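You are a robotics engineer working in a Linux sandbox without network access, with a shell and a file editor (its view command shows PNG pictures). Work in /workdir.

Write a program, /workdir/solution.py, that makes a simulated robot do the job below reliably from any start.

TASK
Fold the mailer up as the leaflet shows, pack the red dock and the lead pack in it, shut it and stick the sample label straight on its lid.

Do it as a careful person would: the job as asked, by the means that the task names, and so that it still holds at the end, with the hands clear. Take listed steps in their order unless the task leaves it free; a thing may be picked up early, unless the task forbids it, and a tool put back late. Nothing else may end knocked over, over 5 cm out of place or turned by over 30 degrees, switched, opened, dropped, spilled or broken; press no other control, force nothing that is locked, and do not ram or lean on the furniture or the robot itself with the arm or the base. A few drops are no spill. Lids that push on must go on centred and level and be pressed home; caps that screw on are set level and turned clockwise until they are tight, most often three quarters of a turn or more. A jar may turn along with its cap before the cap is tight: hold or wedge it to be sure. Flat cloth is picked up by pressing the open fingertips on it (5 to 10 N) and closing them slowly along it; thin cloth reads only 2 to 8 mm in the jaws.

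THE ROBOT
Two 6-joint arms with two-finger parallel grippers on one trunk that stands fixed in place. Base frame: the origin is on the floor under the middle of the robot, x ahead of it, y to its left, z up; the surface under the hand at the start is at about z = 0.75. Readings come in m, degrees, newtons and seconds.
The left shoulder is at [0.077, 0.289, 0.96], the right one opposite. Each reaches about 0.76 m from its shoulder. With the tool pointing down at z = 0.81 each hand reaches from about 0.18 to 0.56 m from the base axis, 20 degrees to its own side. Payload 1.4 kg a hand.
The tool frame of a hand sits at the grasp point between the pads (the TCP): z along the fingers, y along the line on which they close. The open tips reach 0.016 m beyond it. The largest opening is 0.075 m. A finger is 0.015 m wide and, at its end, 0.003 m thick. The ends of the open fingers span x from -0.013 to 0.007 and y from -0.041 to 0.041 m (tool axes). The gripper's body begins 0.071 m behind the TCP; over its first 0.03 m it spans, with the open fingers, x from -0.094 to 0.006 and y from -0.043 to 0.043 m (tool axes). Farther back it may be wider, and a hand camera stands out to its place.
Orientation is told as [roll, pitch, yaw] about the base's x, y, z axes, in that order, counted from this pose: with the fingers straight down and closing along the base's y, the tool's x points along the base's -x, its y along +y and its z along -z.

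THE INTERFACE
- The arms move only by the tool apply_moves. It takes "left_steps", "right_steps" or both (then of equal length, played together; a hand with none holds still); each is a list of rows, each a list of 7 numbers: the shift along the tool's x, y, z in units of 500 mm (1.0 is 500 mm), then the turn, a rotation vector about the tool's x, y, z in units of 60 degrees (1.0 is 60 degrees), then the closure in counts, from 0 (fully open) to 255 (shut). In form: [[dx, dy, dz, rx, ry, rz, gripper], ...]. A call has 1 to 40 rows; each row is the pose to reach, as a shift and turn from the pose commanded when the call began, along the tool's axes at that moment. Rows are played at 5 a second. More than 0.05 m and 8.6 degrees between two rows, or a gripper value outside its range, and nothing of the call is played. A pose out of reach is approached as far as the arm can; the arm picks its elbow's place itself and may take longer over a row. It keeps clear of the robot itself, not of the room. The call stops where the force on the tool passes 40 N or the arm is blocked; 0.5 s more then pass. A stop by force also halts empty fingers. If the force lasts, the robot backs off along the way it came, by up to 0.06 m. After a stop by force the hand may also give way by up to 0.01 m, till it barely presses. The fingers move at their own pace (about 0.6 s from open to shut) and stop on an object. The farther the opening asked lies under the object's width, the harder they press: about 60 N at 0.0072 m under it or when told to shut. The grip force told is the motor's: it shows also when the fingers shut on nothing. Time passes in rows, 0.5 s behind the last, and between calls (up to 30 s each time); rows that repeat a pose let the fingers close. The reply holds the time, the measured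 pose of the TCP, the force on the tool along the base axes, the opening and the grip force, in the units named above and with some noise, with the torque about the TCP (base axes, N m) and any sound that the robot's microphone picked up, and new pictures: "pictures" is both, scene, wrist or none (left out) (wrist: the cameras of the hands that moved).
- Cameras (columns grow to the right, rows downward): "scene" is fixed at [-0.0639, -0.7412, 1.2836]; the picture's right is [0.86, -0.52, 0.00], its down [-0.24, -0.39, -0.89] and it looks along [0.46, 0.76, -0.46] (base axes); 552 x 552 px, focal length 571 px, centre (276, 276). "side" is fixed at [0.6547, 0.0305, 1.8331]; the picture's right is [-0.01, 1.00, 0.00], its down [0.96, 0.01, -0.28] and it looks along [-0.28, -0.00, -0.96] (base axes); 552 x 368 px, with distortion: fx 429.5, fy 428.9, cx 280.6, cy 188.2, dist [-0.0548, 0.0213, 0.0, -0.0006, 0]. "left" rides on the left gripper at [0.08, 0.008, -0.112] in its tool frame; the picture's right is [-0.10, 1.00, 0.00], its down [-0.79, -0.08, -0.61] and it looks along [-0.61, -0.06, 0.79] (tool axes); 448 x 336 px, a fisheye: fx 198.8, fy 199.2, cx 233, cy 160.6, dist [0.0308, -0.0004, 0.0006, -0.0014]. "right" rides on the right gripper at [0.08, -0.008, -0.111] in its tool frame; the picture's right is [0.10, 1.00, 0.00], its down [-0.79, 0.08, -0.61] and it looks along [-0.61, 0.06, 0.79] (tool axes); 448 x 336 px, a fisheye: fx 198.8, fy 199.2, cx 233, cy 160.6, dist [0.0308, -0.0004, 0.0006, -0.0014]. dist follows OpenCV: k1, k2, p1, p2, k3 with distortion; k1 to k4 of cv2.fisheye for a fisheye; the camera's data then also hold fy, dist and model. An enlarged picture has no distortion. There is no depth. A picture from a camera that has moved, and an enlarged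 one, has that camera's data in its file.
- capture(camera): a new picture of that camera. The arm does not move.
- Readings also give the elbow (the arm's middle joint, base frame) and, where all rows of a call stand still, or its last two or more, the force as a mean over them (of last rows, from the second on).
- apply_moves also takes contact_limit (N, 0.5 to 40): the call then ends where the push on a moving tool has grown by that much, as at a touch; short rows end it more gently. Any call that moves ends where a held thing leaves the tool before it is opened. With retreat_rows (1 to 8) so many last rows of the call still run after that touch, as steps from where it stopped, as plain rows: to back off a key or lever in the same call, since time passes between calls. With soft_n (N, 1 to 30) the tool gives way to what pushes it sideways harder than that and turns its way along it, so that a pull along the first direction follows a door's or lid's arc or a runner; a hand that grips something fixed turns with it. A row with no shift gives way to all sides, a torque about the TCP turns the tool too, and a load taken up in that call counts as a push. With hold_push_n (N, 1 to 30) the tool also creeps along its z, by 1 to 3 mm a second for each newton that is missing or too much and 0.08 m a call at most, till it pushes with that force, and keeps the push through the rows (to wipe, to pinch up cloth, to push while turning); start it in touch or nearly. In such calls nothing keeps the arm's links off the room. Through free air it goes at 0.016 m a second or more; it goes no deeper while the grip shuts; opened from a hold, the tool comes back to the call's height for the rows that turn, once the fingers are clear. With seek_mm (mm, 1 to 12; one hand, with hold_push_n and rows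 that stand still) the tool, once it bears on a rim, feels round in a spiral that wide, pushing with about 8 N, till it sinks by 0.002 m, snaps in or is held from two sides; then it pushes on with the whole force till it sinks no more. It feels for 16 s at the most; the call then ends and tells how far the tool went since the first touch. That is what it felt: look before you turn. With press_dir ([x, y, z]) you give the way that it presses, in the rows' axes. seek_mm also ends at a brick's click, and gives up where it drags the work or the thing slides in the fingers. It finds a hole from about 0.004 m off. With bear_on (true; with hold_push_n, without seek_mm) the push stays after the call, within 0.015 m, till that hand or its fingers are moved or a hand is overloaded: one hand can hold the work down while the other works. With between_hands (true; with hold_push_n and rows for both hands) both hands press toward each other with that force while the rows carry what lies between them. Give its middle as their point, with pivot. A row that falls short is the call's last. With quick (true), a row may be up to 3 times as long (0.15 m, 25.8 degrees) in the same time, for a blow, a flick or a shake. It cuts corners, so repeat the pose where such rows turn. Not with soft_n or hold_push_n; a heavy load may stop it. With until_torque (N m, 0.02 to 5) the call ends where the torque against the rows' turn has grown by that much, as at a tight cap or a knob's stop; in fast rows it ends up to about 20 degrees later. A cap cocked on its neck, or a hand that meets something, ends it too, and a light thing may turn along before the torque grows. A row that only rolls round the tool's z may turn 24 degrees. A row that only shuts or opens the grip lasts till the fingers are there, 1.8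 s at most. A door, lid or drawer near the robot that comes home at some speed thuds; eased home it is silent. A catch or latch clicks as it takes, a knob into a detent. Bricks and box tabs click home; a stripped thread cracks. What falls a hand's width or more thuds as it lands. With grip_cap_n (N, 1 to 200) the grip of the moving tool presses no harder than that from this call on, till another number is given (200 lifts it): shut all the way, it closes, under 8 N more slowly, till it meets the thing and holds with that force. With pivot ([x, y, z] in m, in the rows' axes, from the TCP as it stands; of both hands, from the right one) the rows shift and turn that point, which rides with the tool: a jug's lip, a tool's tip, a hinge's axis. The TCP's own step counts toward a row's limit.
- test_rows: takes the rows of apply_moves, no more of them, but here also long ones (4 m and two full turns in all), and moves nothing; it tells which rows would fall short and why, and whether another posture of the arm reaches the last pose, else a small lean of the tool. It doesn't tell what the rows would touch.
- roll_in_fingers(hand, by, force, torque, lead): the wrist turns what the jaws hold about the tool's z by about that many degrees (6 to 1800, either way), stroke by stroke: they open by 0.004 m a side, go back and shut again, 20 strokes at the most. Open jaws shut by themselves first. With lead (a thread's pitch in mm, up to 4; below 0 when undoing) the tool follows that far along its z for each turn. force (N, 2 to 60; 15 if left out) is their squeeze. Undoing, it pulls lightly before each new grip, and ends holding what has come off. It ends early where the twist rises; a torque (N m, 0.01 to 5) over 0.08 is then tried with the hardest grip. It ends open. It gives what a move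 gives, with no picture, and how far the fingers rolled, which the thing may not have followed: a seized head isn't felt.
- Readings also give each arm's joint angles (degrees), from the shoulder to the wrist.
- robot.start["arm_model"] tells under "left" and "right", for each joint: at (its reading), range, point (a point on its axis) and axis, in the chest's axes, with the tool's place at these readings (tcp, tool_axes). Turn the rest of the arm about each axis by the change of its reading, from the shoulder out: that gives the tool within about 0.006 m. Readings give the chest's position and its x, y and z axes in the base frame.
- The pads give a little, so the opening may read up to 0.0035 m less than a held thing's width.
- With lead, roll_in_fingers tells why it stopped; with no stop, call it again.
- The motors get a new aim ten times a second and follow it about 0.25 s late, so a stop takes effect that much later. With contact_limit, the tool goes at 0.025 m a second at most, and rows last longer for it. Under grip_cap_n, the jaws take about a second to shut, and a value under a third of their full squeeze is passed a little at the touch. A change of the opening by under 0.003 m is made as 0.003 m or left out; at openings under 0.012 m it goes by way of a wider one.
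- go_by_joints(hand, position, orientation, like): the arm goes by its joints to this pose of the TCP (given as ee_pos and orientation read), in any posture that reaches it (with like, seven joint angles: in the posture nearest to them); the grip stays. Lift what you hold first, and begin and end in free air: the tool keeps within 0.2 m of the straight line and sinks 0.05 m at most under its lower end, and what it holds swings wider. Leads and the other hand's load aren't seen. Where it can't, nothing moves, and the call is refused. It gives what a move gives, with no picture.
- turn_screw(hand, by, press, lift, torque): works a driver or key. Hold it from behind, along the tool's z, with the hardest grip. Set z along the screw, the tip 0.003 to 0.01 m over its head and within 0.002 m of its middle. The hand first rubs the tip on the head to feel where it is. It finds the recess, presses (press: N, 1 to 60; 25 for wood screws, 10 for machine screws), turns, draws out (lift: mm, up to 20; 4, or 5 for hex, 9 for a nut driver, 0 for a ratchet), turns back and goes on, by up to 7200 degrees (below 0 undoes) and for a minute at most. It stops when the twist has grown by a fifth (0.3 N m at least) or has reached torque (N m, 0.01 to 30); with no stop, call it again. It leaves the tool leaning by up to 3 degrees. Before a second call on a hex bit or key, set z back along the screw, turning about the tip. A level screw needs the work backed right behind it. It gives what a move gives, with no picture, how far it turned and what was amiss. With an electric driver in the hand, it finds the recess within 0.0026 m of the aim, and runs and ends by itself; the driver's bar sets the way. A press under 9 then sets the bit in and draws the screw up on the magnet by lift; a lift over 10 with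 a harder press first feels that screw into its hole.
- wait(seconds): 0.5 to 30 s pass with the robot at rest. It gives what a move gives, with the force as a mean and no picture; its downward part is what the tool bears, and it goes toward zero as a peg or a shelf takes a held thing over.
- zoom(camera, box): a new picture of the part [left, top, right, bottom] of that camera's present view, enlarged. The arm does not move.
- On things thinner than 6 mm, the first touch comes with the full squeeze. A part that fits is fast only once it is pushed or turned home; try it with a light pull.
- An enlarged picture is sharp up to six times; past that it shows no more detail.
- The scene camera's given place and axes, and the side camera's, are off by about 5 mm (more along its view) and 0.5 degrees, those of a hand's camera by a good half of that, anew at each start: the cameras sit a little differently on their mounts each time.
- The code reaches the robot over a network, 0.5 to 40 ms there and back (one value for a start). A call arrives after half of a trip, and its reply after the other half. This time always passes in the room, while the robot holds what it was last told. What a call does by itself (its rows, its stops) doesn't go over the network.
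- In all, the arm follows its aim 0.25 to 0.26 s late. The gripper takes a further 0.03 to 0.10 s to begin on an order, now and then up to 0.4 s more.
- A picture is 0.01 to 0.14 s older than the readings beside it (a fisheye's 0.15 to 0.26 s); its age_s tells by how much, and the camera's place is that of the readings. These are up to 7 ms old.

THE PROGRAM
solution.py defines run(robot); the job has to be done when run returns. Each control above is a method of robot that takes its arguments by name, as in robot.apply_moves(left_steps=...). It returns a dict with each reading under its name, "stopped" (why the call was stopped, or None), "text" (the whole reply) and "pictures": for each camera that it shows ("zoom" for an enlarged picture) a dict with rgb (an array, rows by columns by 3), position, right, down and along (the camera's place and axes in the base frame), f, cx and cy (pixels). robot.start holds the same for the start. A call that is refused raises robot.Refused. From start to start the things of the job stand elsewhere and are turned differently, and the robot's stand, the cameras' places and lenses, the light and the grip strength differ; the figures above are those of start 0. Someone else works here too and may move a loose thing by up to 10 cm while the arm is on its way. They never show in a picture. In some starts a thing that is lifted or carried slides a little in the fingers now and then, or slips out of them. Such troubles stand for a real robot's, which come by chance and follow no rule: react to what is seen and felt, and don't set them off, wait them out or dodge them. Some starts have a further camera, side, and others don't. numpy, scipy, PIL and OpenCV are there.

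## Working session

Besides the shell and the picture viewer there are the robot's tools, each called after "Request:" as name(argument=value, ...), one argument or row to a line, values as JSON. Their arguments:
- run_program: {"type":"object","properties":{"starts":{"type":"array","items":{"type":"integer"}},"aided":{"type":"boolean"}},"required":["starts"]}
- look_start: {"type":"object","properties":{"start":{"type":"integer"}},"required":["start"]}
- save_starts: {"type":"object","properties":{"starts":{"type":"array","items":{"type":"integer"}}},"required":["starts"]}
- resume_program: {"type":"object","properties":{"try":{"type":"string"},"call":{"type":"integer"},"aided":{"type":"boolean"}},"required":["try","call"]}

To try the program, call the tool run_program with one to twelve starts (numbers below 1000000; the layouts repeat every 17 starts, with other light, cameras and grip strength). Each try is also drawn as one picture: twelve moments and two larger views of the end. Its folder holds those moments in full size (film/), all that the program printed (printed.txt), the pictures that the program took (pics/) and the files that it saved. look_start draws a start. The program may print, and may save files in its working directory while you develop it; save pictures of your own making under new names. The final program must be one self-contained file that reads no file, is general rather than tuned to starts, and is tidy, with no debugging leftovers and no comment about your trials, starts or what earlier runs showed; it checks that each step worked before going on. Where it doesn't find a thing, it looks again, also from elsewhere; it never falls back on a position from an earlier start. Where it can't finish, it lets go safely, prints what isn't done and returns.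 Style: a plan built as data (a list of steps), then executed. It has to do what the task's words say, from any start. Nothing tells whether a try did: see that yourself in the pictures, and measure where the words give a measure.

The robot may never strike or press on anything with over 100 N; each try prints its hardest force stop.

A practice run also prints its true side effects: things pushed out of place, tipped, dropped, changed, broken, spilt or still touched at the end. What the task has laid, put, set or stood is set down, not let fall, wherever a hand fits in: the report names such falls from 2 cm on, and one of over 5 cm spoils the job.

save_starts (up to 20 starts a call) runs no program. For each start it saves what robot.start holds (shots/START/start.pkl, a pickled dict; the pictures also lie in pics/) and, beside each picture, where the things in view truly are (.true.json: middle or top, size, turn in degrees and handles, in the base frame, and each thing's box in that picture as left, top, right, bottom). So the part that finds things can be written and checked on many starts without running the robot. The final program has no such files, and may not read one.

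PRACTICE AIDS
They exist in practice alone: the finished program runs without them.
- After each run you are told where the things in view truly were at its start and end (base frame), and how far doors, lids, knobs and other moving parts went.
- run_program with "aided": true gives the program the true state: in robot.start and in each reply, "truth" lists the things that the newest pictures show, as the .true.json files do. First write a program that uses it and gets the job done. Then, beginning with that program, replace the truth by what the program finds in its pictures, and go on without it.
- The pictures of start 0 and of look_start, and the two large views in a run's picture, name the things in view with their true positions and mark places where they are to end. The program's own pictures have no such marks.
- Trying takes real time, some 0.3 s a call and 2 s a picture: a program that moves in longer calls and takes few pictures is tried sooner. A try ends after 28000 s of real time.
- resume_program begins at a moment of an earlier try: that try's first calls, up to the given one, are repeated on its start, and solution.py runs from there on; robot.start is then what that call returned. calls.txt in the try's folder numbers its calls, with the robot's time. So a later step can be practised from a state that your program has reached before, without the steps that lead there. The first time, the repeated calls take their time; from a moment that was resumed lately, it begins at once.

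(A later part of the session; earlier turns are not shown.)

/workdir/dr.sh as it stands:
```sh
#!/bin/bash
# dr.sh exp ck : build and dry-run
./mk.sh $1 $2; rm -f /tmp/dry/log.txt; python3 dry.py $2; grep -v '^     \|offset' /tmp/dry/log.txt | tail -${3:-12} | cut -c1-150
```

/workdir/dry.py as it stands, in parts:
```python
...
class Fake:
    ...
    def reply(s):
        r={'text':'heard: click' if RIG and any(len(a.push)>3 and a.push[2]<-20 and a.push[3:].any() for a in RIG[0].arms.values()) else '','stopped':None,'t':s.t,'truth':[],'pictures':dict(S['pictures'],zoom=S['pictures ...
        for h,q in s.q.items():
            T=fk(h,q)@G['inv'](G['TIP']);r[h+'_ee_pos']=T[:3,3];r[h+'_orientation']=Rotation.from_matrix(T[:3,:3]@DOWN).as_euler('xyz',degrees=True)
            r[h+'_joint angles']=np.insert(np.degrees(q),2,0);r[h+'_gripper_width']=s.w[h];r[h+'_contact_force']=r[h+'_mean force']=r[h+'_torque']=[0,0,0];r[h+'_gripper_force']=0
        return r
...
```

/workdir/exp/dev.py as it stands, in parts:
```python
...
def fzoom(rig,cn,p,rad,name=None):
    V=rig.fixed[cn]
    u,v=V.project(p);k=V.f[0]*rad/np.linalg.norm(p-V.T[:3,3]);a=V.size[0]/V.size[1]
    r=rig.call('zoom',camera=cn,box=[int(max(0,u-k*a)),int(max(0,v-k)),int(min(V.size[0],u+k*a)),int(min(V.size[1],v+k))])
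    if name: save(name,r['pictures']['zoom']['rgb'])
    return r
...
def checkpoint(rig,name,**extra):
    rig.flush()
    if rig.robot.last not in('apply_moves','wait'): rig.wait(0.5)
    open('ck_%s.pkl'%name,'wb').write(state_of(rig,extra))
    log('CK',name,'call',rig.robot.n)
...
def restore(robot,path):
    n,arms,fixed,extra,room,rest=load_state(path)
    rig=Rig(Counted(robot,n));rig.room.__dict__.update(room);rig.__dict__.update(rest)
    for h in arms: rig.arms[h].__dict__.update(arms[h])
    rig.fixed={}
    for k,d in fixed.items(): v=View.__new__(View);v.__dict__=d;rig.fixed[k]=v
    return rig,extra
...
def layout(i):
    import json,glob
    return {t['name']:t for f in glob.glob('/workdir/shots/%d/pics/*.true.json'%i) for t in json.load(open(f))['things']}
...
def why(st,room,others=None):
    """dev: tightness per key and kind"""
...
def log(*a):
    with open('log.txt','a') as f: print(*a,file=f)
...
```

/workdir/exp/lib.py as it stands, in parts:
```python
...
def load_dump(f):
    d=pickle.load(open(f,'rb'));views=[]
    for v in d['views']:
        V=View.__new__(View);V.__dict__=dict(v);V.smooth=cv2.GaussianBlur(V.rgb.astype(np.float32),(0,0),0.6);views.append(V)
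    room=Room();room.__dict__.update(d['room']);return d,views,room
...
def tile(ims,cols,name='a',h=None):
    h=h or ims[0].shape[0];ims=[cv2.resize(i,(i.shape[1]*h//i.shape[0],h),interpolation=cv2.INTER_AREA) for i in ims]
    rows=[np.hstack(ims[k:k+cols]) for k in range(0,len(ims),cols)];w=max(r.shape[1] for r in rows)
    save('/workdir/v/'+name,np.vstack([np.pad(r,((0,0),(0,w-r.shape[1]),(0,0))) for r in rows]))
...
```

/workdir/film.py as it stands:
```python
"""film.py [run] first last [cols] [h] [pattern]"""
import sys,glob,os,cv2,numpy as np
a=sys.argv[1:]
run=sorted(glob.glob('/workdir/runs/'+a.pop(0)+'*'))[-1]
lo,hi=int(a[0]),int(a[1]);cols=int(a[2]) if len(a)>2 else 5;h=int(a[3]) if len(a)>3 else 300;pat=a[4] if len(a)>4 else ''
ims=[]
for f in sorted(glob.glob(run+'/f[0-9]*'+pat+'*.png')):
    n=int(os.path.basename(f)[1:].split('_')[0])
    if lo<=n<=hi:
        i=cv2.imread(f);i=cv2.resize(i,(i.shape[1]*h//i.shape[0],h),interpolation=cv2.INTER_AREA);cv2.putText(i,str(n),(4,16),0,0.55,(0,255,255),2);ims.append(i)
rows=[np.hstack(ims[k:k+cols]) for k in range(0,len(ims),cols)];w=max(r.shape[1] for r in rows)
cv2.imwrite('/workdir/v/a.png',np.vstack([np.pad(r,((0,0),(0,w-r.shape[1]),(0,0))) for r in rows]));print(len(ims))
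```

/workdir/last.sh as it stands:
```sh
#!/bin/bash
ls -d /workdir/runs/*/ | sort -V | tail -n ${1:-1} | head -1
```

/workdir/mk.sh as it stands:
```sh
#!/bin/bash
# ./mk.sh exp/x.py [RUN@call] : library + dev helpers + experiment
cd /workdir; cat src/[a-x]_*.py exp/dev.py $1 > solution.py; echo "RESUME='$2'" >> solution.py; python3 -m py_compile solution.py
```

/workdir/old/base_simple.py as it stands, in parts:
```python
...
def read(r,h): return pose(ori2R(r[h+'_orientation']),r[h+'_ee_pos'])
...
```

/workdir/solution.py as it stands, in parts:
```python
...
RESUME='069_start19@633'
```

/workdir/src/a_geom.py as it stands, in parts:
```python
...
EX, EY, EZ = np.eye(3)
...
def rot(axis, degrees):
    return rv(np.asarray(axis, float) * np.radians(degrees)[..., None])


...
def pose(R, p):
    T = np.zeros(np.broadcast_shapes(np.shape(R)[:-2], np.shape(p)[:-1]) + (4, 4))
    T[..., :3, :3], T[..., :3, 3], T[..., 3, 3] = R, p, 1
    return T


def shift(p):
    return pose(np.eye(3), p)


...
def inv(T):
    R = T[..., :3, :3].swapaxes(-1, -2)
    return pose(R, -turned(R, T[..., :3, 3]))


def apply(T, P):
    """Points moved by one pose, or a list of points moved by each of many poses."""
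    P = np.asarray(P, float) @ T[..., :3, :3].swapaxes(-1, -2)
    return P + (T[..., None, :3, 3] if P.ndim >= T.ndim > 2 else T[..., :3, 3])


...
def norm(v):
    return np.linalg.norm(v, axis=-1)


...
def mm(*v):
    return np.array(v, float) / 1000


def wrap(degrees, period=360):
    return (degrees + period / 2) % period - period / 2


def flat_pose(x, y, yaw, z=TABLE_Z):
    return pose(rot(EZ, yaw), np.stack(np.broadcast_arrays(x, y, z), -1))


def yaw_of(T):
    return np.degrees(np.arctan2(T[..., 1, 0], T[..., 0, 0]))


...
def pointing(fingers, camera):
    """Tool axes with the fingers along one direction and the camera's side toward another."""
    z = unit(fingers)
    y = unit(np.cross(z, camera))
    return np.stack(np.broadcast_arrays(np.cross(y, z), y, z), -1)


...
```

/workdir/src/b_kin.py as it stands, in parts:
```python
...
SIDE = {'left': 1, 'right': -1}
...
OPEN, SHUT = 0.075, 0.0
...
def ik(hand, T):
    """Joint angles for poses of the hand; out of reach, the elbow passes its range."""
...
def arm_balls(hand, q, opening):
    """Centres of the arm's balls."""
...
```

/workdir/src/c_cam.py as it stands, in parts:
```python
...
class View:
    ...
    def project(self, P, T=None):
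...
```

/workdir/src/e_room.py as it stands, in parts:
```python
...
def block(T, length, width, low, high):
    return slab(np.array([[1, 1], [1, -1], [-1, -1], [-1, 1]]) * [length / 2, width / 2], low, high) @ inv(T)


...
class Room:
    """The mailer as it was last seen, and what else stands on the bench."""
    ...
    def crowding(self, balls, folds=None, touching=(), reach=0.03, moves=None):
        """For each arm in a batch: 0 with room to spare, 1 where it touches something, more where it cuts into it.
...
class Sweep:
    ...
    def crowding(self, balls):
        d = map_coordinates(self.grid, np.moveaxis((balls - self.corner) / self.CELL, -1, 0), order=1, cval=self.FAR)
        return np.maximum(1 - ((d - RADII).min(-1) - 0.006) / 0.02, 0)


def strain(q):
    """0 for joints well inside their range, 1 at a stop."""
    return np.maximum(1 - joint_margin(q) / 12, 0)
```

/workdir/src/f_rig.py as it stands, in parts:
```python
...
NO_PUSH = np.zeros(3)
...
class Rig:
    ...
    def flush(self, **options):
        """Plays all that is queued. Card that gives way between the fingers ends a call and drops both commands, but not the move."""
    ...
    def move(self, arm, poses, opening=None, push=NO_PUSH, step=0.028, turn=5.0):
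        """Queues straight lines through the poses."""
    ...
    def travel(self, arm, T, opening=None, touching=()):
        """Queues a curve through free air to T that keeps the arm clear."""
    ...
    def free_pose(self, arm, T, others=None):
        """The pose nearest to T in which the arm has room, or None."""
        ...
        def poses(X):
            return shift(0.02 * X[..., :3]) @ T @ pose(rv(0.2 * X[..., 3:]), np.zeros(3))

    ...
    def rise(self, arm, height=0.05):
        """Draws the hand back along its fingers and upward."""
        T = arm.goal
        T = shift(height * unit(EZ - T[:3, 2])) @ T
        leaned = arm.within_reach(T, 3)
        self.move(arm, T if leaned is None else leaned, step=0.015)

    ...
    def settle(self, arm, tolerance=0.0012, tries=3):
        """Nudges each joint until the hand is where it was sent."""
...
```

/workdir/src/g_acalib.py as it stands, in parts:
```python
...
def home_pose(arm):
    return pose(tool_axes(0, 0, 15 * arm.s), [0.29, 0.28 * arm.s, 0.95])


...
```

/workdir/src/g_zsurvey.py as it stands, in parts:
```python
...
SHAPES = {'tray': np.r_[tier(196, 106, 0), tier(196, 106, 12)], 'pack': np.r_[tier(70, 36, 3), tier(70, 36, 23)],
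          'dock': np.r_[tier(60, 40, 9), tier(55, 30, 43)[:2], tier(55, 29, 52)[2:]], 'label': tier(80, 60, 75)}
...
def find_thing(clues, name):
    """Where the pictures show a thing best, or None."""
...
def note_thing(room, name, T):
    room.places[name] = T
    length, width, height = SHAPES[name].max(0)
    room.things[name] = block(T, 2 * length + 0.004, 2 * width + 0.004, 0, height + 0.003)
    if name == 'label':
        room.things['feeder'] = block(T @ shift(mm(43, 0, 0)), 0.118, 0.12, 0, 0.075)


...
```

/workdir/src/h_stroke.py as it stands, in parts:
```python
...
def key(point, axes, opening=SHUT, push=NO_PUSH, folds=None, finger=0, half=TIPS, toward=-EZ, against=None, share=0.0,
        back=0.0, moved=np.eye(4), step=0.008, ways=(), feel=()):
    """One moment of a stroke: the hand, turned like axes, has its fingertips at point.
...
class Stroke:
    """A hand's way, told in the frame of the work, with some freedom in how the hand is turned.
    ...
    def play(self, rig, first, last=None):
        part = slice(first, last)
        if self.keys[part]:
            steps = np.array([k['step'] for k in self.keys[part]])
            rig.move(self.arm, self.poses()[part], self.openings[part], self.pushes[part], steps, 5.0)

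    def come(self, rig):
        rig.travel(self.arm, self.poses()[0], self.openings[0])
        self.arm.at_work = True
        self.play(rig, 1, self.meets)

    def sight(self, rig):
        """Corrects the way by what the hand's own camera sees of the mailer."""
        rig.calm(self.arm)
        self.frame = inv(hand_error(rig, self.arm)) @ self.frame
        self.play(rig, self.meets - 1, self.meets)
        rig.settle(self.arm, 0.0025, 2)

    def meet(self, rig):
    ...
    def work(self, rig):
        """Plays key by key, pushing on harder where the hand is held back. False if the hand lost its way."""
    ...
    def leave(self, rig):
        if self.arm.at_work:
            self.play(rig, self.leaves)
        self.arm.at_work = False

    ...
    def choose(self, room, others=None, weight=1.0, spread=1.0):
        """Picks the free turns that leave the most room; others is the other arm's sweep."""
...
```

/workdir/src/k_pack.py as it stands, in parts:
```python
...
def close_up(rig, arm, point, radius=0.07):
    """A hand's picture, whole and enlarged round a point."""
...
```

View /workdir/v/a.png

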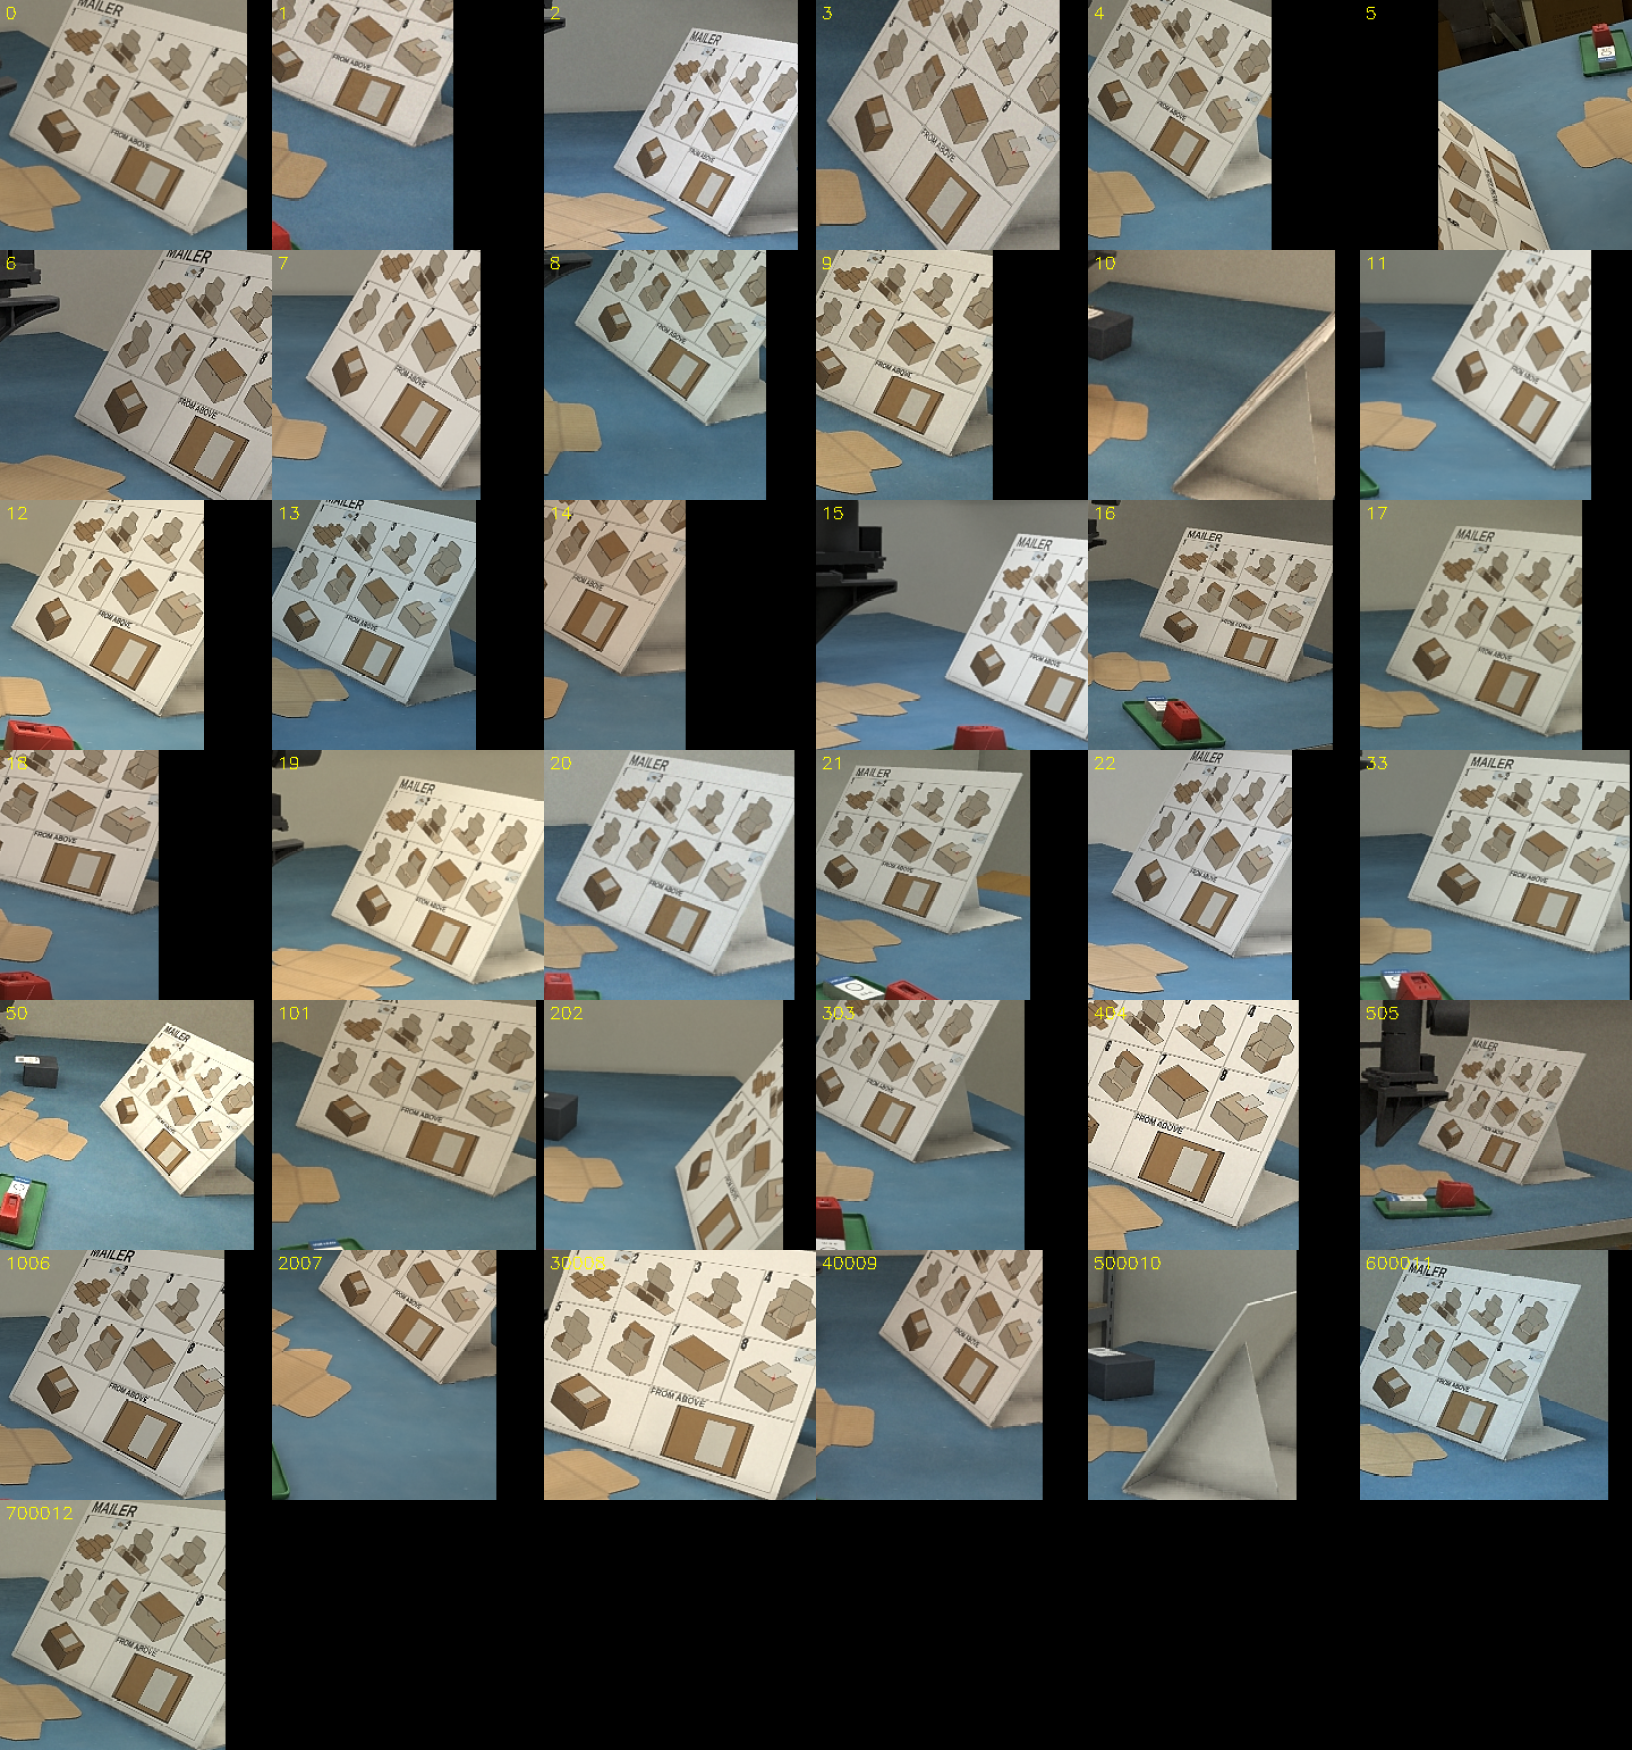

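```bash
cd /workdir && rm v/a.png; R=$(./last.sh); python3 - <<E
exec(open('/workdir/exp/lib.py').read())
tile([cv2.imread('$R/%s.png'%n)[...,::-1] for n in('leaf','leaf8','feed')],3,'a',552)
E
```

```text
(no output)
```

View /workdir/v/a.png

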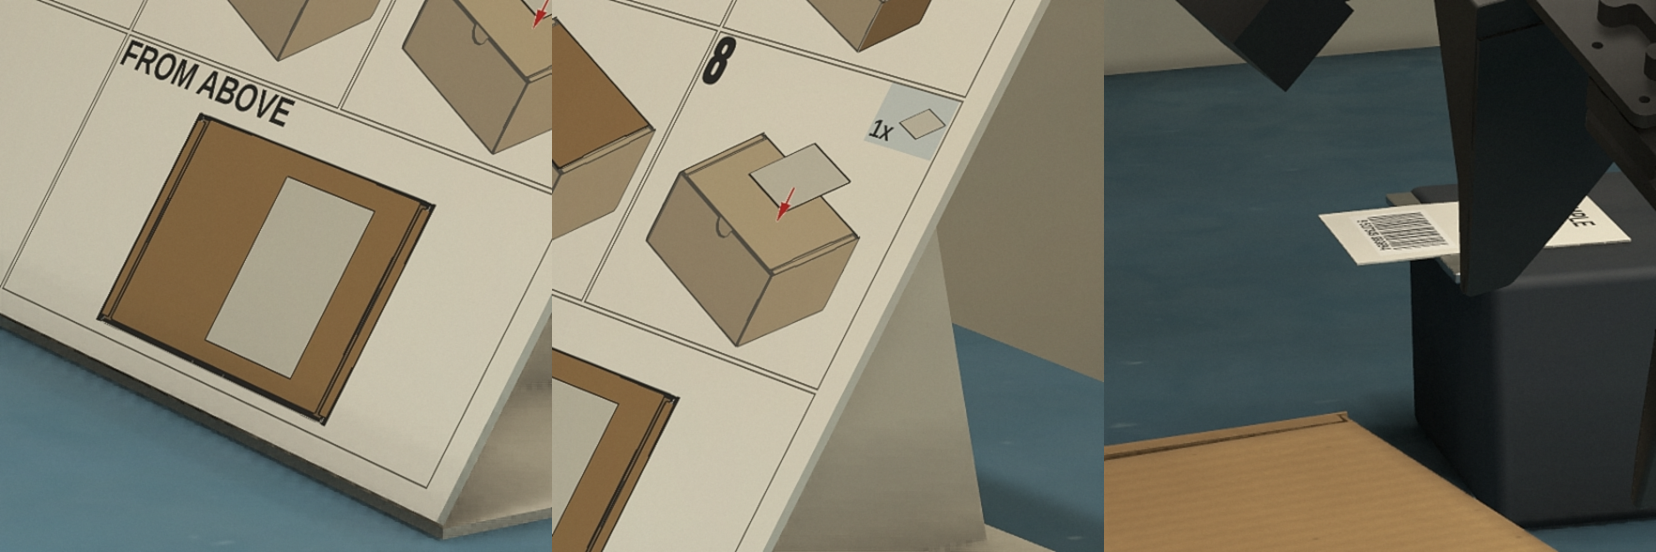

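```bash
cd /workdir && python3 - <<'E'
exec(open('/workdir/exp/lib.py').read())
H=cv2.getPerspectiveTransform(np.float32([(201,113),(436,205),(325,425),(97,319)]),np.float32([(52.3,82),(52.3,-82),(-52.3,-82),(-52.3,82)]))
print(cv2.perspectiveTransform(np.float32([[(288,177),(375,211),(291,379),(206,340)]]),H).round(1))
for i in range(17):
    T=layout(i);m=T['mailer'];l=T['sample label'];M=flat_pose(*m['centre'][:2],m['yaw']+90)
    y=wrap(l['yaw']+90-yaw_of(M),180)+yaw_of(M);L=flat_pose(*l['centre'][:2],y)
    d=L[:2,3]-[.06,.3]
    print(i,(L[:2,3]*1e3).round(),round(y),'r',round(norm(d),2),'head',round(np.degrees(np.arctan2(d[1],d[0]))),'rel',((inv(M)@L)[:2,3]*1e3).round(),round(y-yaw_of(M)))
E
```

```text
[[[ 40.    9.8]
  [ 40.3 -49.9]
  [-40.5 -50.4]
  [-40.4   9.7]]]
0 [466. 320.] 20 r 0.41 head 3 rel [  9. 293.] 36
1 [560. 380.] -48 r 0.51 head 9 rel [-240.  265.] 8
2 [545. 189.] -19 r 0.5 head -13 rel [210. 339.] -36
3 [351. 412.] -22 r 0.31 head 21 rel [-53. 359.] -19
4 [297. 415.] -9 r 0.26 head 26 rel [-192.  334.] 9
5 [277. 476.] 30 r 0.28 head 39 rel [-38. 348.] 16
6 [334. 440.] -22 r 0.31 head 27 rel [182. 357.] -53
7 [460. 447.] 33 r 0.43 head 20 rel [-53. 285.] 45
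8 [439. 223.] -22 r 0.39 head -11 rel [ 33. 368.] -2
9 [396. 390.] 30 r 0.35 head 15 rel [  2. 360.] 27
10 [218. 475.] -1 r 0.24 head 48 rel [108. 352.] -29
11 [424. 238.] 10 r 0.37 head -10 rel [-27. 317.] 38
12 [412. 490.] 6 r 0.4 head 28 rel [-116.  379.] 24
13 [302. 393.] 38 r 0.26 head 21 rel [-152.  285.] 47
14 [478. 387.] -27 r 0.43 head 12 rel [-186.  283.] 9
15 [384. 352.] -11 r 0.33 head 9 rel [117. 262.] -27
16 [ 47. 607.] 58 r 0.31 head 92 rel [-50. 333.] 27
```

```bash
cd /workdir; cat > exp/feas2.py <<'E'
exec(open('/workdir/exp/lib.py').read())
al=np.arange(-105,106,15);be=np.arange(0,71,5)
def minb(hand,F,room,z,gam=0):
    out=[]
    for c in(1,-1):
        A,B=np.meshgrid(al,be,indexing='ij')
        R=rot(EY,B)@rot(EX,-gam*np.sign(A))@rot(EZ,A)@pointing(EX,c*EY)
        p=np.stack([-0.029+0*A,-0.02*np.sin(np.radians(A)),z+0*A],-1)
        T=F@pose(R,p);q=ik(hand,T);b=arm_balls(hand,q.reshape(-1,6),0.012)
        Tb=T@shift([0,0,-0.025]);qb=ik(hand,Tb);bb=arm_balls(hand,qb.reshape(-1,6),0.012)
        t=np.max([strain(q).ravel(),strain(qb).ravel(),room.crowding(b),room.crowding(bb)],0).reshape(A.shape)
        out.append([be[(r<0.6).argmax()] if (r<0.6).any() else 99 for r in t])
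    return ' | '.join(' '.join('%2d'%v if v<99 else '--' for v in o) for o in out)
print('     ',' '.join('%2d'%(a//15) for a in al))
for i in range(17):
    T=layout(i);m=T['mailer'];l=T['sample label'];M=flat_pose(*m['centre'][:2],m['yaw']+90)
    y=wrap(l['yaw']+90-yaw_of(M),180)+yaw_of(M);L=flat_pose(*l['centre'][:2],y)
    room=Room();room.things['feeder']=block(L@shift(mm(43,0,0)),.118,.12,0,.07)
    print('L%2d  '%i,minb('left',L,room,0.078))
for h in SIDE:
  for x,y,w in((375,0,0),(375,0,-20),(375,0,-40),(375,60,0),(420,0,0),(375,0,20)):
    print(h[0],x,y,w);print('     ',minb(h,flat_pose(x/1e3,y/1e3,w)@shift(mm(0,-20,0)),Room(),0.072))
E
python3 exp/feas2.py
```

```text
      -7 -6 -5 -4 -3 -2 -1  0  1  2  3  4  5  6  7
L 0   -- -- -- 25 35 35 30 20 10  5 10 -- -- -- -- | -- -- 35 10 20 30 35 30 -- -- -- -- -- -- --
L 1   -- -- -- -- -- -- -- -- 10 -- -- -- -- -- -- | -- -- -- -- -- -- --  5  5 10 20 35 55 -- --
L 2   -- -- -- -- 10 15 20 20 20 15  5  0 -- -- -- | -- -- -- --  0  5 15 20 20 20 15 10 -- -- --
L 3   -- -- -- -- -- -- -- -- -- -- 70 70 -- -- -- | -- -- -- -- -- 25 40 45 45 60 70 -- -- -- --
L 4   -- -- -- -- -- -- -- -- 70 70 70 60 -- -- -- | -- -- -- -- 50 50 55 60 65 70 -- 70 -- -- --
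L 5   -- -- -- -- -- -- 70 60 55 55 45 25 -- -- -- | -- -- -- 50 55 70 -- -- -- 65 -- -- -- -- --
L 6   -- -- -- -- -- -- -- -- -- -- -- -- -- -- -- | -- -- -- -- -- 35 45 50 55 65 -- -- -- -- --
L 7   -- -- -- -- 30 30 25 20 15  5 10 -- -- -- -- | -- -- -- 10 25 35 30 30 20 -- -- -- -- -- --
L 8   -- -- -- -- -- -- 30 35 35 35 20 15 -- -- -- | -- -- -- -- 10 10 15 30 35 35 35 -- -- -- --
L 9   -- -- -- -- 50 50 45 30 15 10 15 -- -- -- -- | -- -- -- 20 45 50 50 45 -- -- -- -- -- -- --
L10   -- -- -- -- -- -- -- -- -- -- -- -- -- -- -- | -- -- -- -- -- 50 55 -- -- -- -- -- -- -- --
L11   -- -- -- 30 40 45 40 30 20 10 15 -- -- -- -- | -- -- -- 15 25 35 45 40 -- -- -- -- -- -- --
L12   -- -- -- -- -- -- -- 35 35 30 25 20 35 -- -- | -- -- -- -- 20 10 20 35 35 35 35 30 -- -- --
L13   -- -- -- -- -- -- -- 60 50 40 20 -- -- -- -- | -- -- -- -- -- -- -- -- -- -- -- -- -- -- --
L14   -- -- -- -- -- -- -- -- -- 35 35 35 -- -- -- | -- -- -- -- -- 20 10 10 15 30 35 40 45 -- --
L15   -- -- -- -- -- -- -- 50 55 45 35 15 -- -- -- | -- -- -- -- 20 10 25 40 50 55 50 -- -- -- --
L16   -- -- -- -- -- -- -- -- -- -- -- -- -- -- -- | -- -- -- -- -- 50 55 65 -- -- -- -- -- -- --
l 375 0 0
      -- -- 55 50 45 40 40 45 40 -- -- -- -- -- -- | -- -- -- 40 40 -- -- -- -- -- -- -- -- -- --
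l 375 0 -20
      -- -- 25 30 35 40 40 45 50 55 -- -- -- -- -- | -- -- 10 20 25 30 35 -- -- -- -- -- -- -- --
l 375 0 -40
      -- -- -- -- 20 30 35 40 50 65 -- -- -- -- -- | -- -- -- 15 10 20 25 35 45 70 -- -- -- -- --
l 375 60 0
      -- -- 50 50 45 40 40 45 40 25 -- -- -- -- -- | -- -- -- 40 45 45 -- -- -- -- -- -- -- -- --
l 420 0 0
      -- -- 45 35 35 35 30 30 15 -- -- -- -- -- -- | -- -- -- 35 30 30 -- -- -- -- -- -- -- -- --
l 375 0 20
      -- -- -- 55 50 45 40 35 -- -- -- -- -- -- -- | -- -- -- -- -- -- -- -- -- -- -- -- -- -- --
r 375 0 0
      -- -- -- -- -- -- -- -- -- -- 45 40 -- -- -- | -- -- -- -- -- 30 40 45 40 40 45 50 55 -- --
r 375 0 -20
      -- -- -- -- -- -- -- -- -- -- -- -- -- -- -- | -- -- -- -- -- -- 40 40 45 45 50 60 -- -- --
r 375 0 -40
      -- -- -- -- -- -- -- -- -- -- -- -- -- -- -- | -- -- -- -- -- -- -- 40 45 45 55 70 -- -- --
r 375 60 0
      -- -- -- -- -- -- -- -- -- -- -- 40 -- -- -- | -- -- -- -- -- -- 40 45 40 40 45 50 55 -- --
r 420 0 0
      -- -- -- -- -- -- -- -- -- 35 35 30 -- -- -- | -- -- -- -- -- 20 20 30 30 35 35 35 45 -- --
r 375 0 20
      -- -- -- -- -- -- -- 35 35 25 25 15 -- -- -- | -- -- -- -- 40 50 45 40 40 35 35 25 -- -- --
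```

```bash
cd /workdir && cat > src/l_label.py <<'E'


# ---------------------------------------------------------------- the label
LABEL_SEAT, FEEDER_Z, LID_Z = shift(mm(0, -20, 0)), 75, 65.2


def label_key(grasp, slope, x, z, opening=SHUT, **more):
    """The lower fingertip at x and z of a label's frame. A grasp tells the camera's side and how the fingers are turned on the label."""
    camera, turn = grasp
    axes = rot(EY, slope) @ rot(EZ, turn) @ pointing(EX, camera * EY)
    return key(mm(x, 0, z), axes, opening, finger=-np.sign(axes[2, 1]), half=NO_PUSH, **more)


def peeling(arm, T, grasp, slope):
    """The lower finger gets under the label's free end and lifts it as the jaws shut; then the hand peels it off."""
    x, _, z = rot(EY, slope) @ (12 * EX) + [-40, 0, FEEDER_Z]

    def at(*place, **more):
        return label_key(grasp, slope, *place, **more)
    parts = ([at(x - 6, z - 4, 0.034, back=0.05)], [at(x - 6, z - 4, 0.034), at(x, z, 0.03, step=0.003)],
             [at(x, z + 6, 0.02, step=0.003), at(-29, FEEDER_Z + 3, 0.008, step=0.003), at(-27, FEEDER_Z + 6, step=0.002), at(-27, FEEDER_Z + 6)]
             + [at(-27 + 0.3 * h, FEEDER_Z + 6 + h, step=0.004) for h in (12, 25, 40, 55, 85)], [at(-27 + 0.3 * 85, FEEDER_Z + 92)])
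    return Stroke(arm, T, parts, ([0.1 * EX], ()), ('label', 'feeder'), reach=0.05)


def laying(arm, T, grasp, slope):
    """The label's far end meets the lid first, and the hand swings down about it."""
    def at(angle, *opening, **more):
        x, _, z = rot(EY, angle) @ (-66.5 * EX) + [40, 0, LID_Z]
        return label_key(grasp, slope, x, z, *opening, **more)
    parts = ([at(slope + 5, moved=shift(0.02 * EZ))], [], [at(angle, step=0.004) for angle in np.linspace(slope + 5, 6, 5)],
             [at(6, 0.012), at(6, 0.012), at(6, 0.012, moved=shift(mm(-25, 0, 0)), step=0.003), at(6, 0.012, moved=shift(mm(-40, 0, 20)))])
    return Stroke(arm, T, parts, ([0.1 * EX], ()), ('lid',))
E
cat > exp/k3.py <<'E'
def lab(rig): return [(t['centre'],t['yaw'],t['tilt'],t['foot_top_z']) for t in rig.reply.get('truth',[]) if 'label' in t['name']]
def main(robot):
    global snap
    rig,X=restore(robot,RESUME)
    room=rig.room;a,b=rig.left,rig.right
    L=flat_pose(.545,.19,-19);note_thing(room,'label',L)
    def snap(rig):
        p=apply(a.pose,mm(0,0,25));log('      ',lab(rig),a.force)
        fzoom(rig,'scene',p,0.07,'f%03d_scene'%rig.robot.n)
    rig.travel(b,rig.free_pose(b,pose(pointing([0.2,0.3,-1],[-0.3,-1,0]),[.33,-.16,1.0])))
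    s=peeling(a,L,(1,0),45).choose(room);log(s.tight);why(s,room)
    s.come(rig)
    T=find_thing(close_up(rig,a,apply(L,mm(0,0,75)),0.06),'label');log(T[:3,3],yaw_of(T))
    s.frame=T;s.meet(rig);rig.settle(a);snap(rig);s.work(rig);s.leave(rig)
    checkpoint(rig,'held')
    s=laying(a,room.M@LABEL_SEAT,(1,0),48).choose(room);log(s.tight);why(s,room)
    rig.move(a,s.poses()[0]);rig.flush();snap(rig)
    s.work(rig)
    checkpoint(rig,'laid')
    for n in range(s.leaves,len(s.keys)): s.play(rig,n,n+1);rig.flush();snap(rig)
E
./dr.sh exp/k3.py 069_start19@633 13
```

```text
dry ok, t=34 
0.0
why left [0.]
[0.545 0.19  0.75 ] -19.0
CK held call 657
0.0
why left [0.]
CK laid call 670
```

Request:
resume_program(
  try="069_start19",
  call=633,
  aided=true,
)

```text
start 19: the program ran to its end; ended at 954 s after 28 calls; force stops 0; side effects: sample label is still touched; picture: runs/071_start19/film.png
truly, at the start (base frame, m): mailer middle [0.443, -0.196, 0.751], turned -73.0 degrees; red dock middle [0.367, -0.479, 0.778], turned 34.0 degrees; mailer inside top [0.447, -0.195, 0.752], turned -73.0 degrees; lead pack middle [0.319, -0.399, 0.764], turned 28.0 degrees; sample label middle [0.545, 0.19, 0.825], turned -109.0 degrees; mailer left front ear middle [0.336, -0.124, 0.751], turned to -0.0 degrees (shut 90.0, open 0.0); mailer left inner wall middle [0.391, -0.023, 0.751], turned to -0.0 degrees (shut 90.0, open 0.0); mailer left wall top middle [0.401, -0.055, 0.751], turned to -0.0 degrees (shut 90.0, open 0.0); sample tray middle [0.344, -0.44, 0.756], turned 31.0 degrees; mailer right front ear middle [0.395, -0.316, 0.751], turned to -0.0 degrees (shut 90.0, open 0.0); mailer front wall middle [0.364, -0.22, 0.751],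 turned to 0.0 degrees (shut 90.0, open 0.0); mailer left outer wall middle [0.411, -0.088, 0.751], turned to -0.0 degrees (shut 90.0, open 0.0); mailer right outer wall middle [0.476, -0.305, 0.751], turned to -0.0 degrees (shut 90.0, open 0.0); mailer left back ear middle [0.492, -0.076, 0.751], turned to 0.0 degrees (shut 90.0, open 0.0); mailer right wall top middle [0.486, -0.337, 0.751], turned to -0.0 degrees (shut 90.0, open 0.0); mailer right inner wall middle [0.496, -0.369, 0.751], turned to -0.0 degrees (shut 90.0, open 0.0)
truly, at the end (base frame, m): sample label middle [0.422, 0.011, 0.87], turned -100.0 degrees; mailer lid middle [0.372, -0.004, 0.814], turned to 90.0 degrees (shut 90.0, open 0.0); mailer left wall top middle [0.382, 0.074, 0.815], turned to 95.0 degrees (shut 90.0, open 0.0); mailer left inner wall middle [0.382, 0.071, 0.783], turned to 84.3 degrees (shut 90.0, open 0.0); mailer left outer wall middle [0.383, 0.076, 0.783], turned to 89.6 degrees (shut 90.0, open 0.0); mailer right wall top middle [0.362, -0.082, 0.815], turned to 90.9 degrees (shut 90.0, open 0.0); mailer front wall middle [0.321, 0.003, 0.783], turned to 89.4 degrees (shut 90.0, open 0.0); mailer right lid wing middle [0.363, -0.076, 0.79], turned to 89.1 degrees (shut 90.0, open 0.0); mailer right outer wall middle [0.362, -0.084, 0.783], turned to 89.6 degrees (shut 90.0, open 0.0); label feeder middle [0.585, 0.176, 0.787], turned -109.0 degrees; sample tray middle [0.344, -0.44, 0.756], turned 31.0 degrees
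truly, parts that move: mailer left front ear turns from 90 (shut) to 0 (open) degrees: -0 at the start, -0 to -0 on the way, -0 at the end; mailer left inner wall turns from 90 (shut) to 0 (open) degrees: -0 at the start, -0 to 84.3 on the way, 84.3 at the end; mailer left wall top turns from 90 (shut) to 0 (open) degrees: -0 at the start, -0 to 95 on the way, 95 at the end; mailer right front ear turns from 90 (shut) to 0 (open) degrees: -0 at the start, -0 to -0 on the way, -0 at the end; mailer front wall turns from 90 (shut) to 0 (open) degrees: 0 at the start, 0 to 89.4 on the way, 89.4 at the end; mailer left outer wall turns from 90 (shut) to 0 (open) degrees: -0 at the start, -0 to 89.6 on the way, 89.6 at the end; mailer right outer wall turns from 90 (shut) to 0 (open) degrees: -0 at the start, -0 to 89.6 on the way, 89.6 at the end; mailer left back ear turns from 90 (shut) to 0 (open) degrees: 0 at the start, 0 to 0 on the way, 0 at the end
```

```bash
cd /workdir && rm -f v/a.png; cat $(./last.sh)/log.txt | cut -c1-170 | head -50; python3 film.py 071 609 800 7 230 scene
```

```text
0.0
why left [0.]
   find label 1.8
[0.532 0.197 0.75 ] -18.575656942948267
       [([0.545, 0.19, 0.825], -109.0, 0, [0.825, 0.826]), ([0.585, 0.176, 0.787], -109.0, 0, [0.75, 0.825])] [-2.2  0.6  0.6]
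     3 @640 [1. 0. 4.] []  []  w 20 20
       [([0.545, 0.19, 0.825], -109.0, 0, [0.825, 0.826]), ([0.585, 0.176, 0.787], -109.0, 0, [0.75, 0.825])] [ 2.  -1.2 -2.4]
     4 @642 [2. 0. 5.] []  []  w 8 8
       [([0.545, 0.19, 0.828], -109.0, 0, [0.825, 0.831]), ([0.585, 0.176, 0.787], -109.0, 0, [0.75, 0.825])] [ 2.9 -0.6 -1.9]
     5 @644 [ -5.  -0. -12.] []  []  w 0 0
       [([0.549, 0.188, 0.839], -109.0, 17, [0.825, 0.853]), ([0.585, 0.176, 0.787], -109.0, 0, [0.75, 0.825])] [ 0.6 -0.7 -0.3]
     6 @646 [-4.  0. -6.] []  []  w 0 0
       [([0.549, 0.188, 0.835], -109.0, 1, [0.825, 0.845]), ([0.585, 0.176, 0.787], -109.0, 0, [0.75, 0.825])] [ 1.7 -0.7  1.1]
     7 @648 [-2. -0. -1.] []  []  w 0 0
       [([0.55, 0.188, 0.839], -109.0, 19, [0.825, 0.854]), ([0.585, 0.176, 0.787], -109.0, 0, [0.75, 0.825])] [ 1.3 -0.6 -2. ]
     8 @650 [ 1. -0.  3.] []  []  w 0 0
       [([0.549, 0.188, 0.844], -108.0, 26, [0.825, 0.863]), ([0.585, 0.176, 0.787], -109.0, 0, [0.75, 0.825])] [ 0.8 -0.4 -2.7]
     9 @652 [2. 1. 5.] []  []  w 0 0
       [([0.549, 0.188, 0.851], -108.0, 40, [0.825, 0.877]), ([0.585, 0.176, 0.787], -109.0, 0, [0.75, 0.825])] [ 0.4  1.8 -2.9]
     10 @654 [1. 0. 4.] []  []  w 0 0
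       [([0.55, 0.188, 0.863], -108.0, 49, [0.833, 0.893]), ([0.585, 0.176, 0.787], -109.0, 0, [0.75, 0.825])] [ 0.  -0.3 -2.7]
     11 @656 [ 1. -1.  5.] []  []  w 0 0
       [([0.559, 0.187, 0.894], -108.0, 49, [0.864, 0.924]), ([0.585, 0.176, 0.787], -109.0, 0, [0.75, 0.825])] [ 0.2  0.  -1.9]
CK held call 658
0.0
why left [0.]
   ! 659 left hand out of reach, approached as far as the arm can: row 8 (row 8: the arm would meet the other arm; short by 0.005 m and 0.0 degrees)
py", line 639, in call
    reply = getattr(self.robot, name)(**arguments)
  File "solution.py", line 2242, in g
    s.n+=1;s.last=k;r=f(**kw);SEEN.update(tfolds(r));FRESH[0]={**({} if k=='apply_moves' else FRESH[0]),**tfolds(r)};LASTM[0]=true_M(r) if true_M(r) is not None else LAST
Refused: it found no way there; nothing moved

10
```

View /workdir/v/a.png

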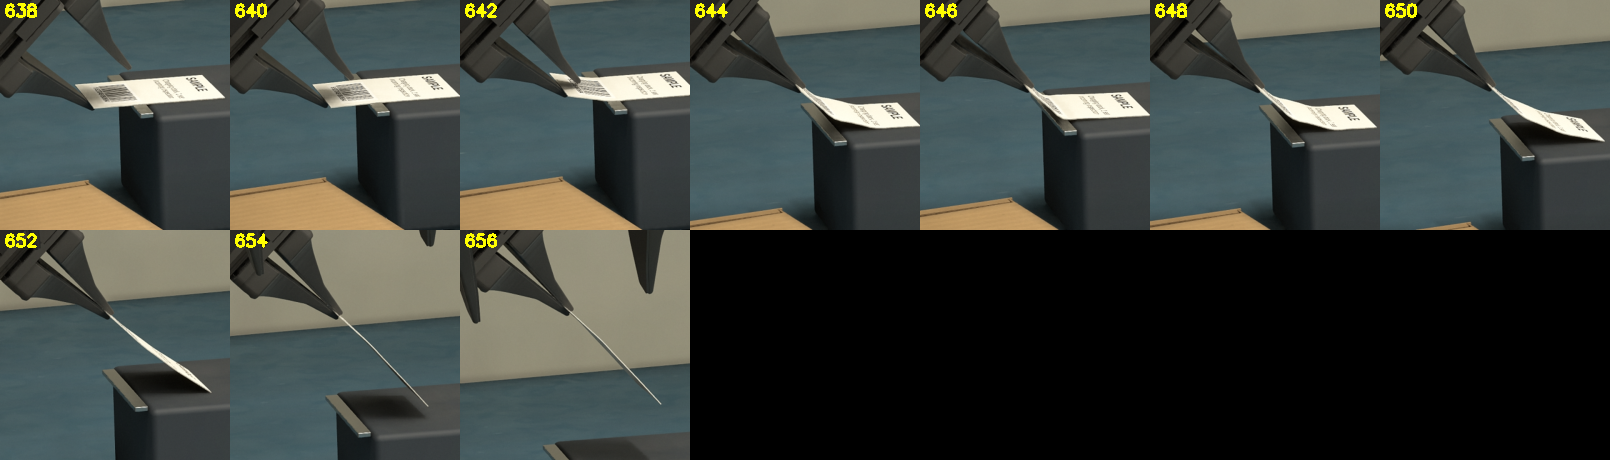

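```bash
cd /workdir && rm -f v/a.png; python3 - <<'E'
exec(open('/workdir/exp/lib.py').read())
d,views,room=load_dump(glob.glob('/workdir/runs/071_start19/close*')[0])
ims=[]
for V in views:
    im=V.rgb.copy()
    for T,c in((flat_pose(.543,.194,-19),(0,255,0)),(flat_pose(.532,.197,-18.6),(255,0,0))):
        cv2.polylines(im,[np.int32(V.project(apply(T,SHAPES['label'][[0,1,3,2]])))],True,c,1)
    ims.append(im);print(V.T[:3,3])
tile(ims,2,'a',400)
E
```

```text
[0.435 0.311 0.954]
[0.435 0.311 0.954]
```

View /workdir/v/a.png

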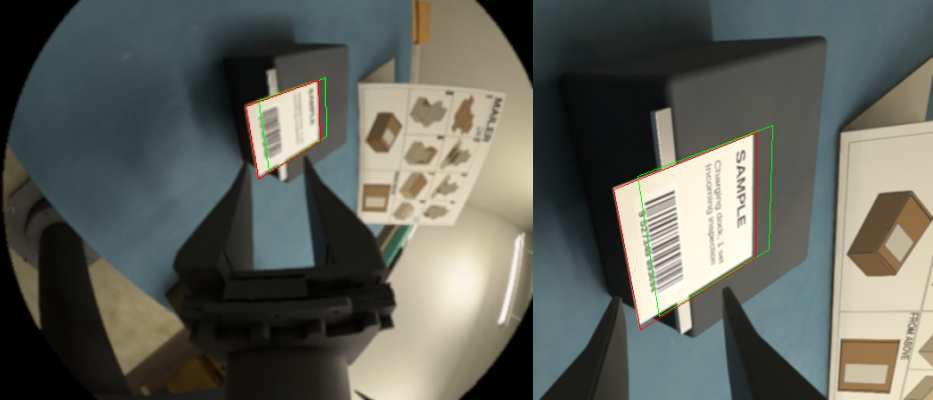

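```bash
cd /workdir && cat > exp/k3.py <<'E'
def lab(rig): return [(t['centre'],t['yaw'],t['tilt'],t['foot_top_z']) for t in rig.reply.get('truth',[]) if 'e label' in t['name']]
def main(robot):
    global snap
    rig,X=restore(robot,RESUME)
    room=rig.room;a,b=rig.left,rig.right
    def snap(rig):
        log('      ',lab(rig))
        fzoom(rig,'scene',apply(room.M,mm(-10,-20,85)),0.07,'f%03d_scene'%rig.robot.n)
    rig.travel(b,home_pose(b))
    s=laying(a,room.M@LABEL_SEAT,(1,0),48).choose(room)
    rig.move(a,s.poses()[0]);close_up(rig,a,apply(room.M,mm(0,0,65)));snap(rig)
    s.sight(rig)
    s.work(rig)
    checkpoint(rig,'laid')
    for n in range(s.leaves,len(s.keys)): s.play(rig,n,n+1);rig.flush();snap(rig)
    rig.rise(a);rig.flush();snap(rig)
E
./dr.sh exp/k3.py 071_start19@658 13
```

```text
dry ok, t=16 
CK laid call 671
```

Request:
resume_program(
  try="071_start19",
  call=658,
  aided=true,
)

```text
start 19: the program ran to its end; ended at 972 s after 28 calls; force stops 0; side effects: none; picture: runs/072_start19/film.png
truly, at the start (base frame, m): mailer middle [0.443, -0.196, 0.751], turned -73.0 degrees; red dock middle [0.367, -0.479, 0.778], turned 34.0 degrees; mailer inside top [0.447, -0.195, 0.752], turned -73.0 degrees; lead pack middle [0.319, -0.399, 0.764], turned 28.0 degrees; sample label middle [0.545, 0.19, 0.825], turned -109.0 degrees; mailer left front ear middle [0.336, -0.124, 0.751], turned to -0.0 degrees (shut 90.0, open 0.0); mailer left inner wall middle [0.391, -0.023, 0.751], turned to -0.0 degrees (shut 90.0, open 0.0); mailer left wall top middle [0.401, -0.055, 0.751], turned to -0.0 degrees (shut 90.0, open 0.0); sample tray middle [0.344, -0.44, 0.756], turned 31.0 degrees; mailer right front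 ear middle [0.395, -0.316, 0.751], turned to -0.0 degrees (shut 90.0, open 0.0); mailer front wall middle [0.364, -0.22, 0.751], turned to 0.0 degrees (shut 90.0, open 0.0); mailer left outer wall middle [0.411, -0.088, 0.751], turned to -0.0 degrees (shut 90.0, open 0.0); mailer right outer wall middle [0.476, -0.305, 0.751], turned to -0.0 degrees (shut 90.0, open 0.0); mailer left back ear middle [0.492, -0.076, 0.751], turned to 0.0 degrees (shut 90.0, open 0.0); mailer right wall top middle [0.486, -0.337, 0.751], turned to -0.0 degrees (shut 90.0, open 0.0); mailer right inner wall middle [0.496, -0.369, 0.751], turned to -0.0 degrees (shut 90.0, open 0.0)
truly, at the end (base frame, m): mailer middle [0.369, -0.005, 0.751], turned -99.0 degrees; red dock middle [0.383, 0.02, 0.776], turned 83.0 degrees; sample label middle [0.371, -0.027, 0.822], turned -98.0 degrees; mailer tuck flap middle [0.32, 0.002, 0.799], turned to 97.3 degrees (shut 90.0, open 0.0); mailer lid middle [0.369, -0.005, 0.822], turned to 81.3 degrees (shut 90.0, open 0.0); mailer front wall middle [0.318, 0.003, 0.783], turned to 89.3 degrees (shut 90.0, open 0.0); mailer right wall top middle [0.357, -0.083, 0.815], turned to 90.9 degrees (shut 90.0, open 0.0); mailer right lid wing middle [0.355, -0.076, 0.798], turned to 89.1 degrees (shut 90.0, open 0.0); mailer right front ear middle [0.328, -0.078, 0.782], turned to 89.5 degrees (shut 90.0, open 0.0); mailer right inner wall middle [0.357, -0.08, 0.784], turned to 88.5 degrees (shut 90.0, open 0.0); mailer right outer wall middle [0.357, -0.085, 0.783], turned to 89.6 degrees (shut 90.0, open 0.0); mailer left wall top middle [0.381, 0.073, 0.815], turned to 95.0 degrees (shut 90.0, open 0.0); mailer left lid wing middle [0.377, 0.068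, 0.798], turned to 89.1 degrees (shut 90.0, open 0.0); mailer left inner wall middle [0.38, 0.07, 0.783], turned to 84.3 degrees (shut 90.0, open 0.0); mailer left outer wall middle [0.381, 0.075, 0.783], turned to 89.6 degrees (shut 90.0, open 0.0); mailer back wall middle [0.419, -0.013, 0.783], turned to 91.0 degrees (shut 90.0, open 0.0)
truly, parts that move: mailer left front ear turns from 90 (shut) to 0 (open) degrees: -0 at the start, -0 to 89.5 on the way, 89.5 at the end; mailer left inner wall turns from 90 (shut) to 0 (open) degrees: -0 at the start, -0 to 84.3 on the way, 84.3 at the end; mailer left wall top turns from 90 (shut) to 0 (open) degrees: -0 at the start, -0 to 95 on the way, 95 at the end; mailer right front ear turns from 90 (shut) to 0 (open) degrees: -0 at the start, -0 to 89.5 on the way, 89.5 at the end; mailer front wall turns from 90 (shut) to 0 (open) degrees: 0 at the start, 0 to 89.4 on the way, 89.3 at the end; mailer left outer wall turns from 90 (shut) to 0 (open) degrees: -0 at the start, -0 to 89.6 on the way, 89.6 at the end; mailer right outer wall turns from 90 (shut) to 0 (open) degrees: -0 at the start, -0 to 89.6 on the way, 89.6 at the end; mailer left back ear turns from 90 (shut) to 0 (open) degrees: 0 at the start, 0 to 0 on the way, 0 at the end
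```

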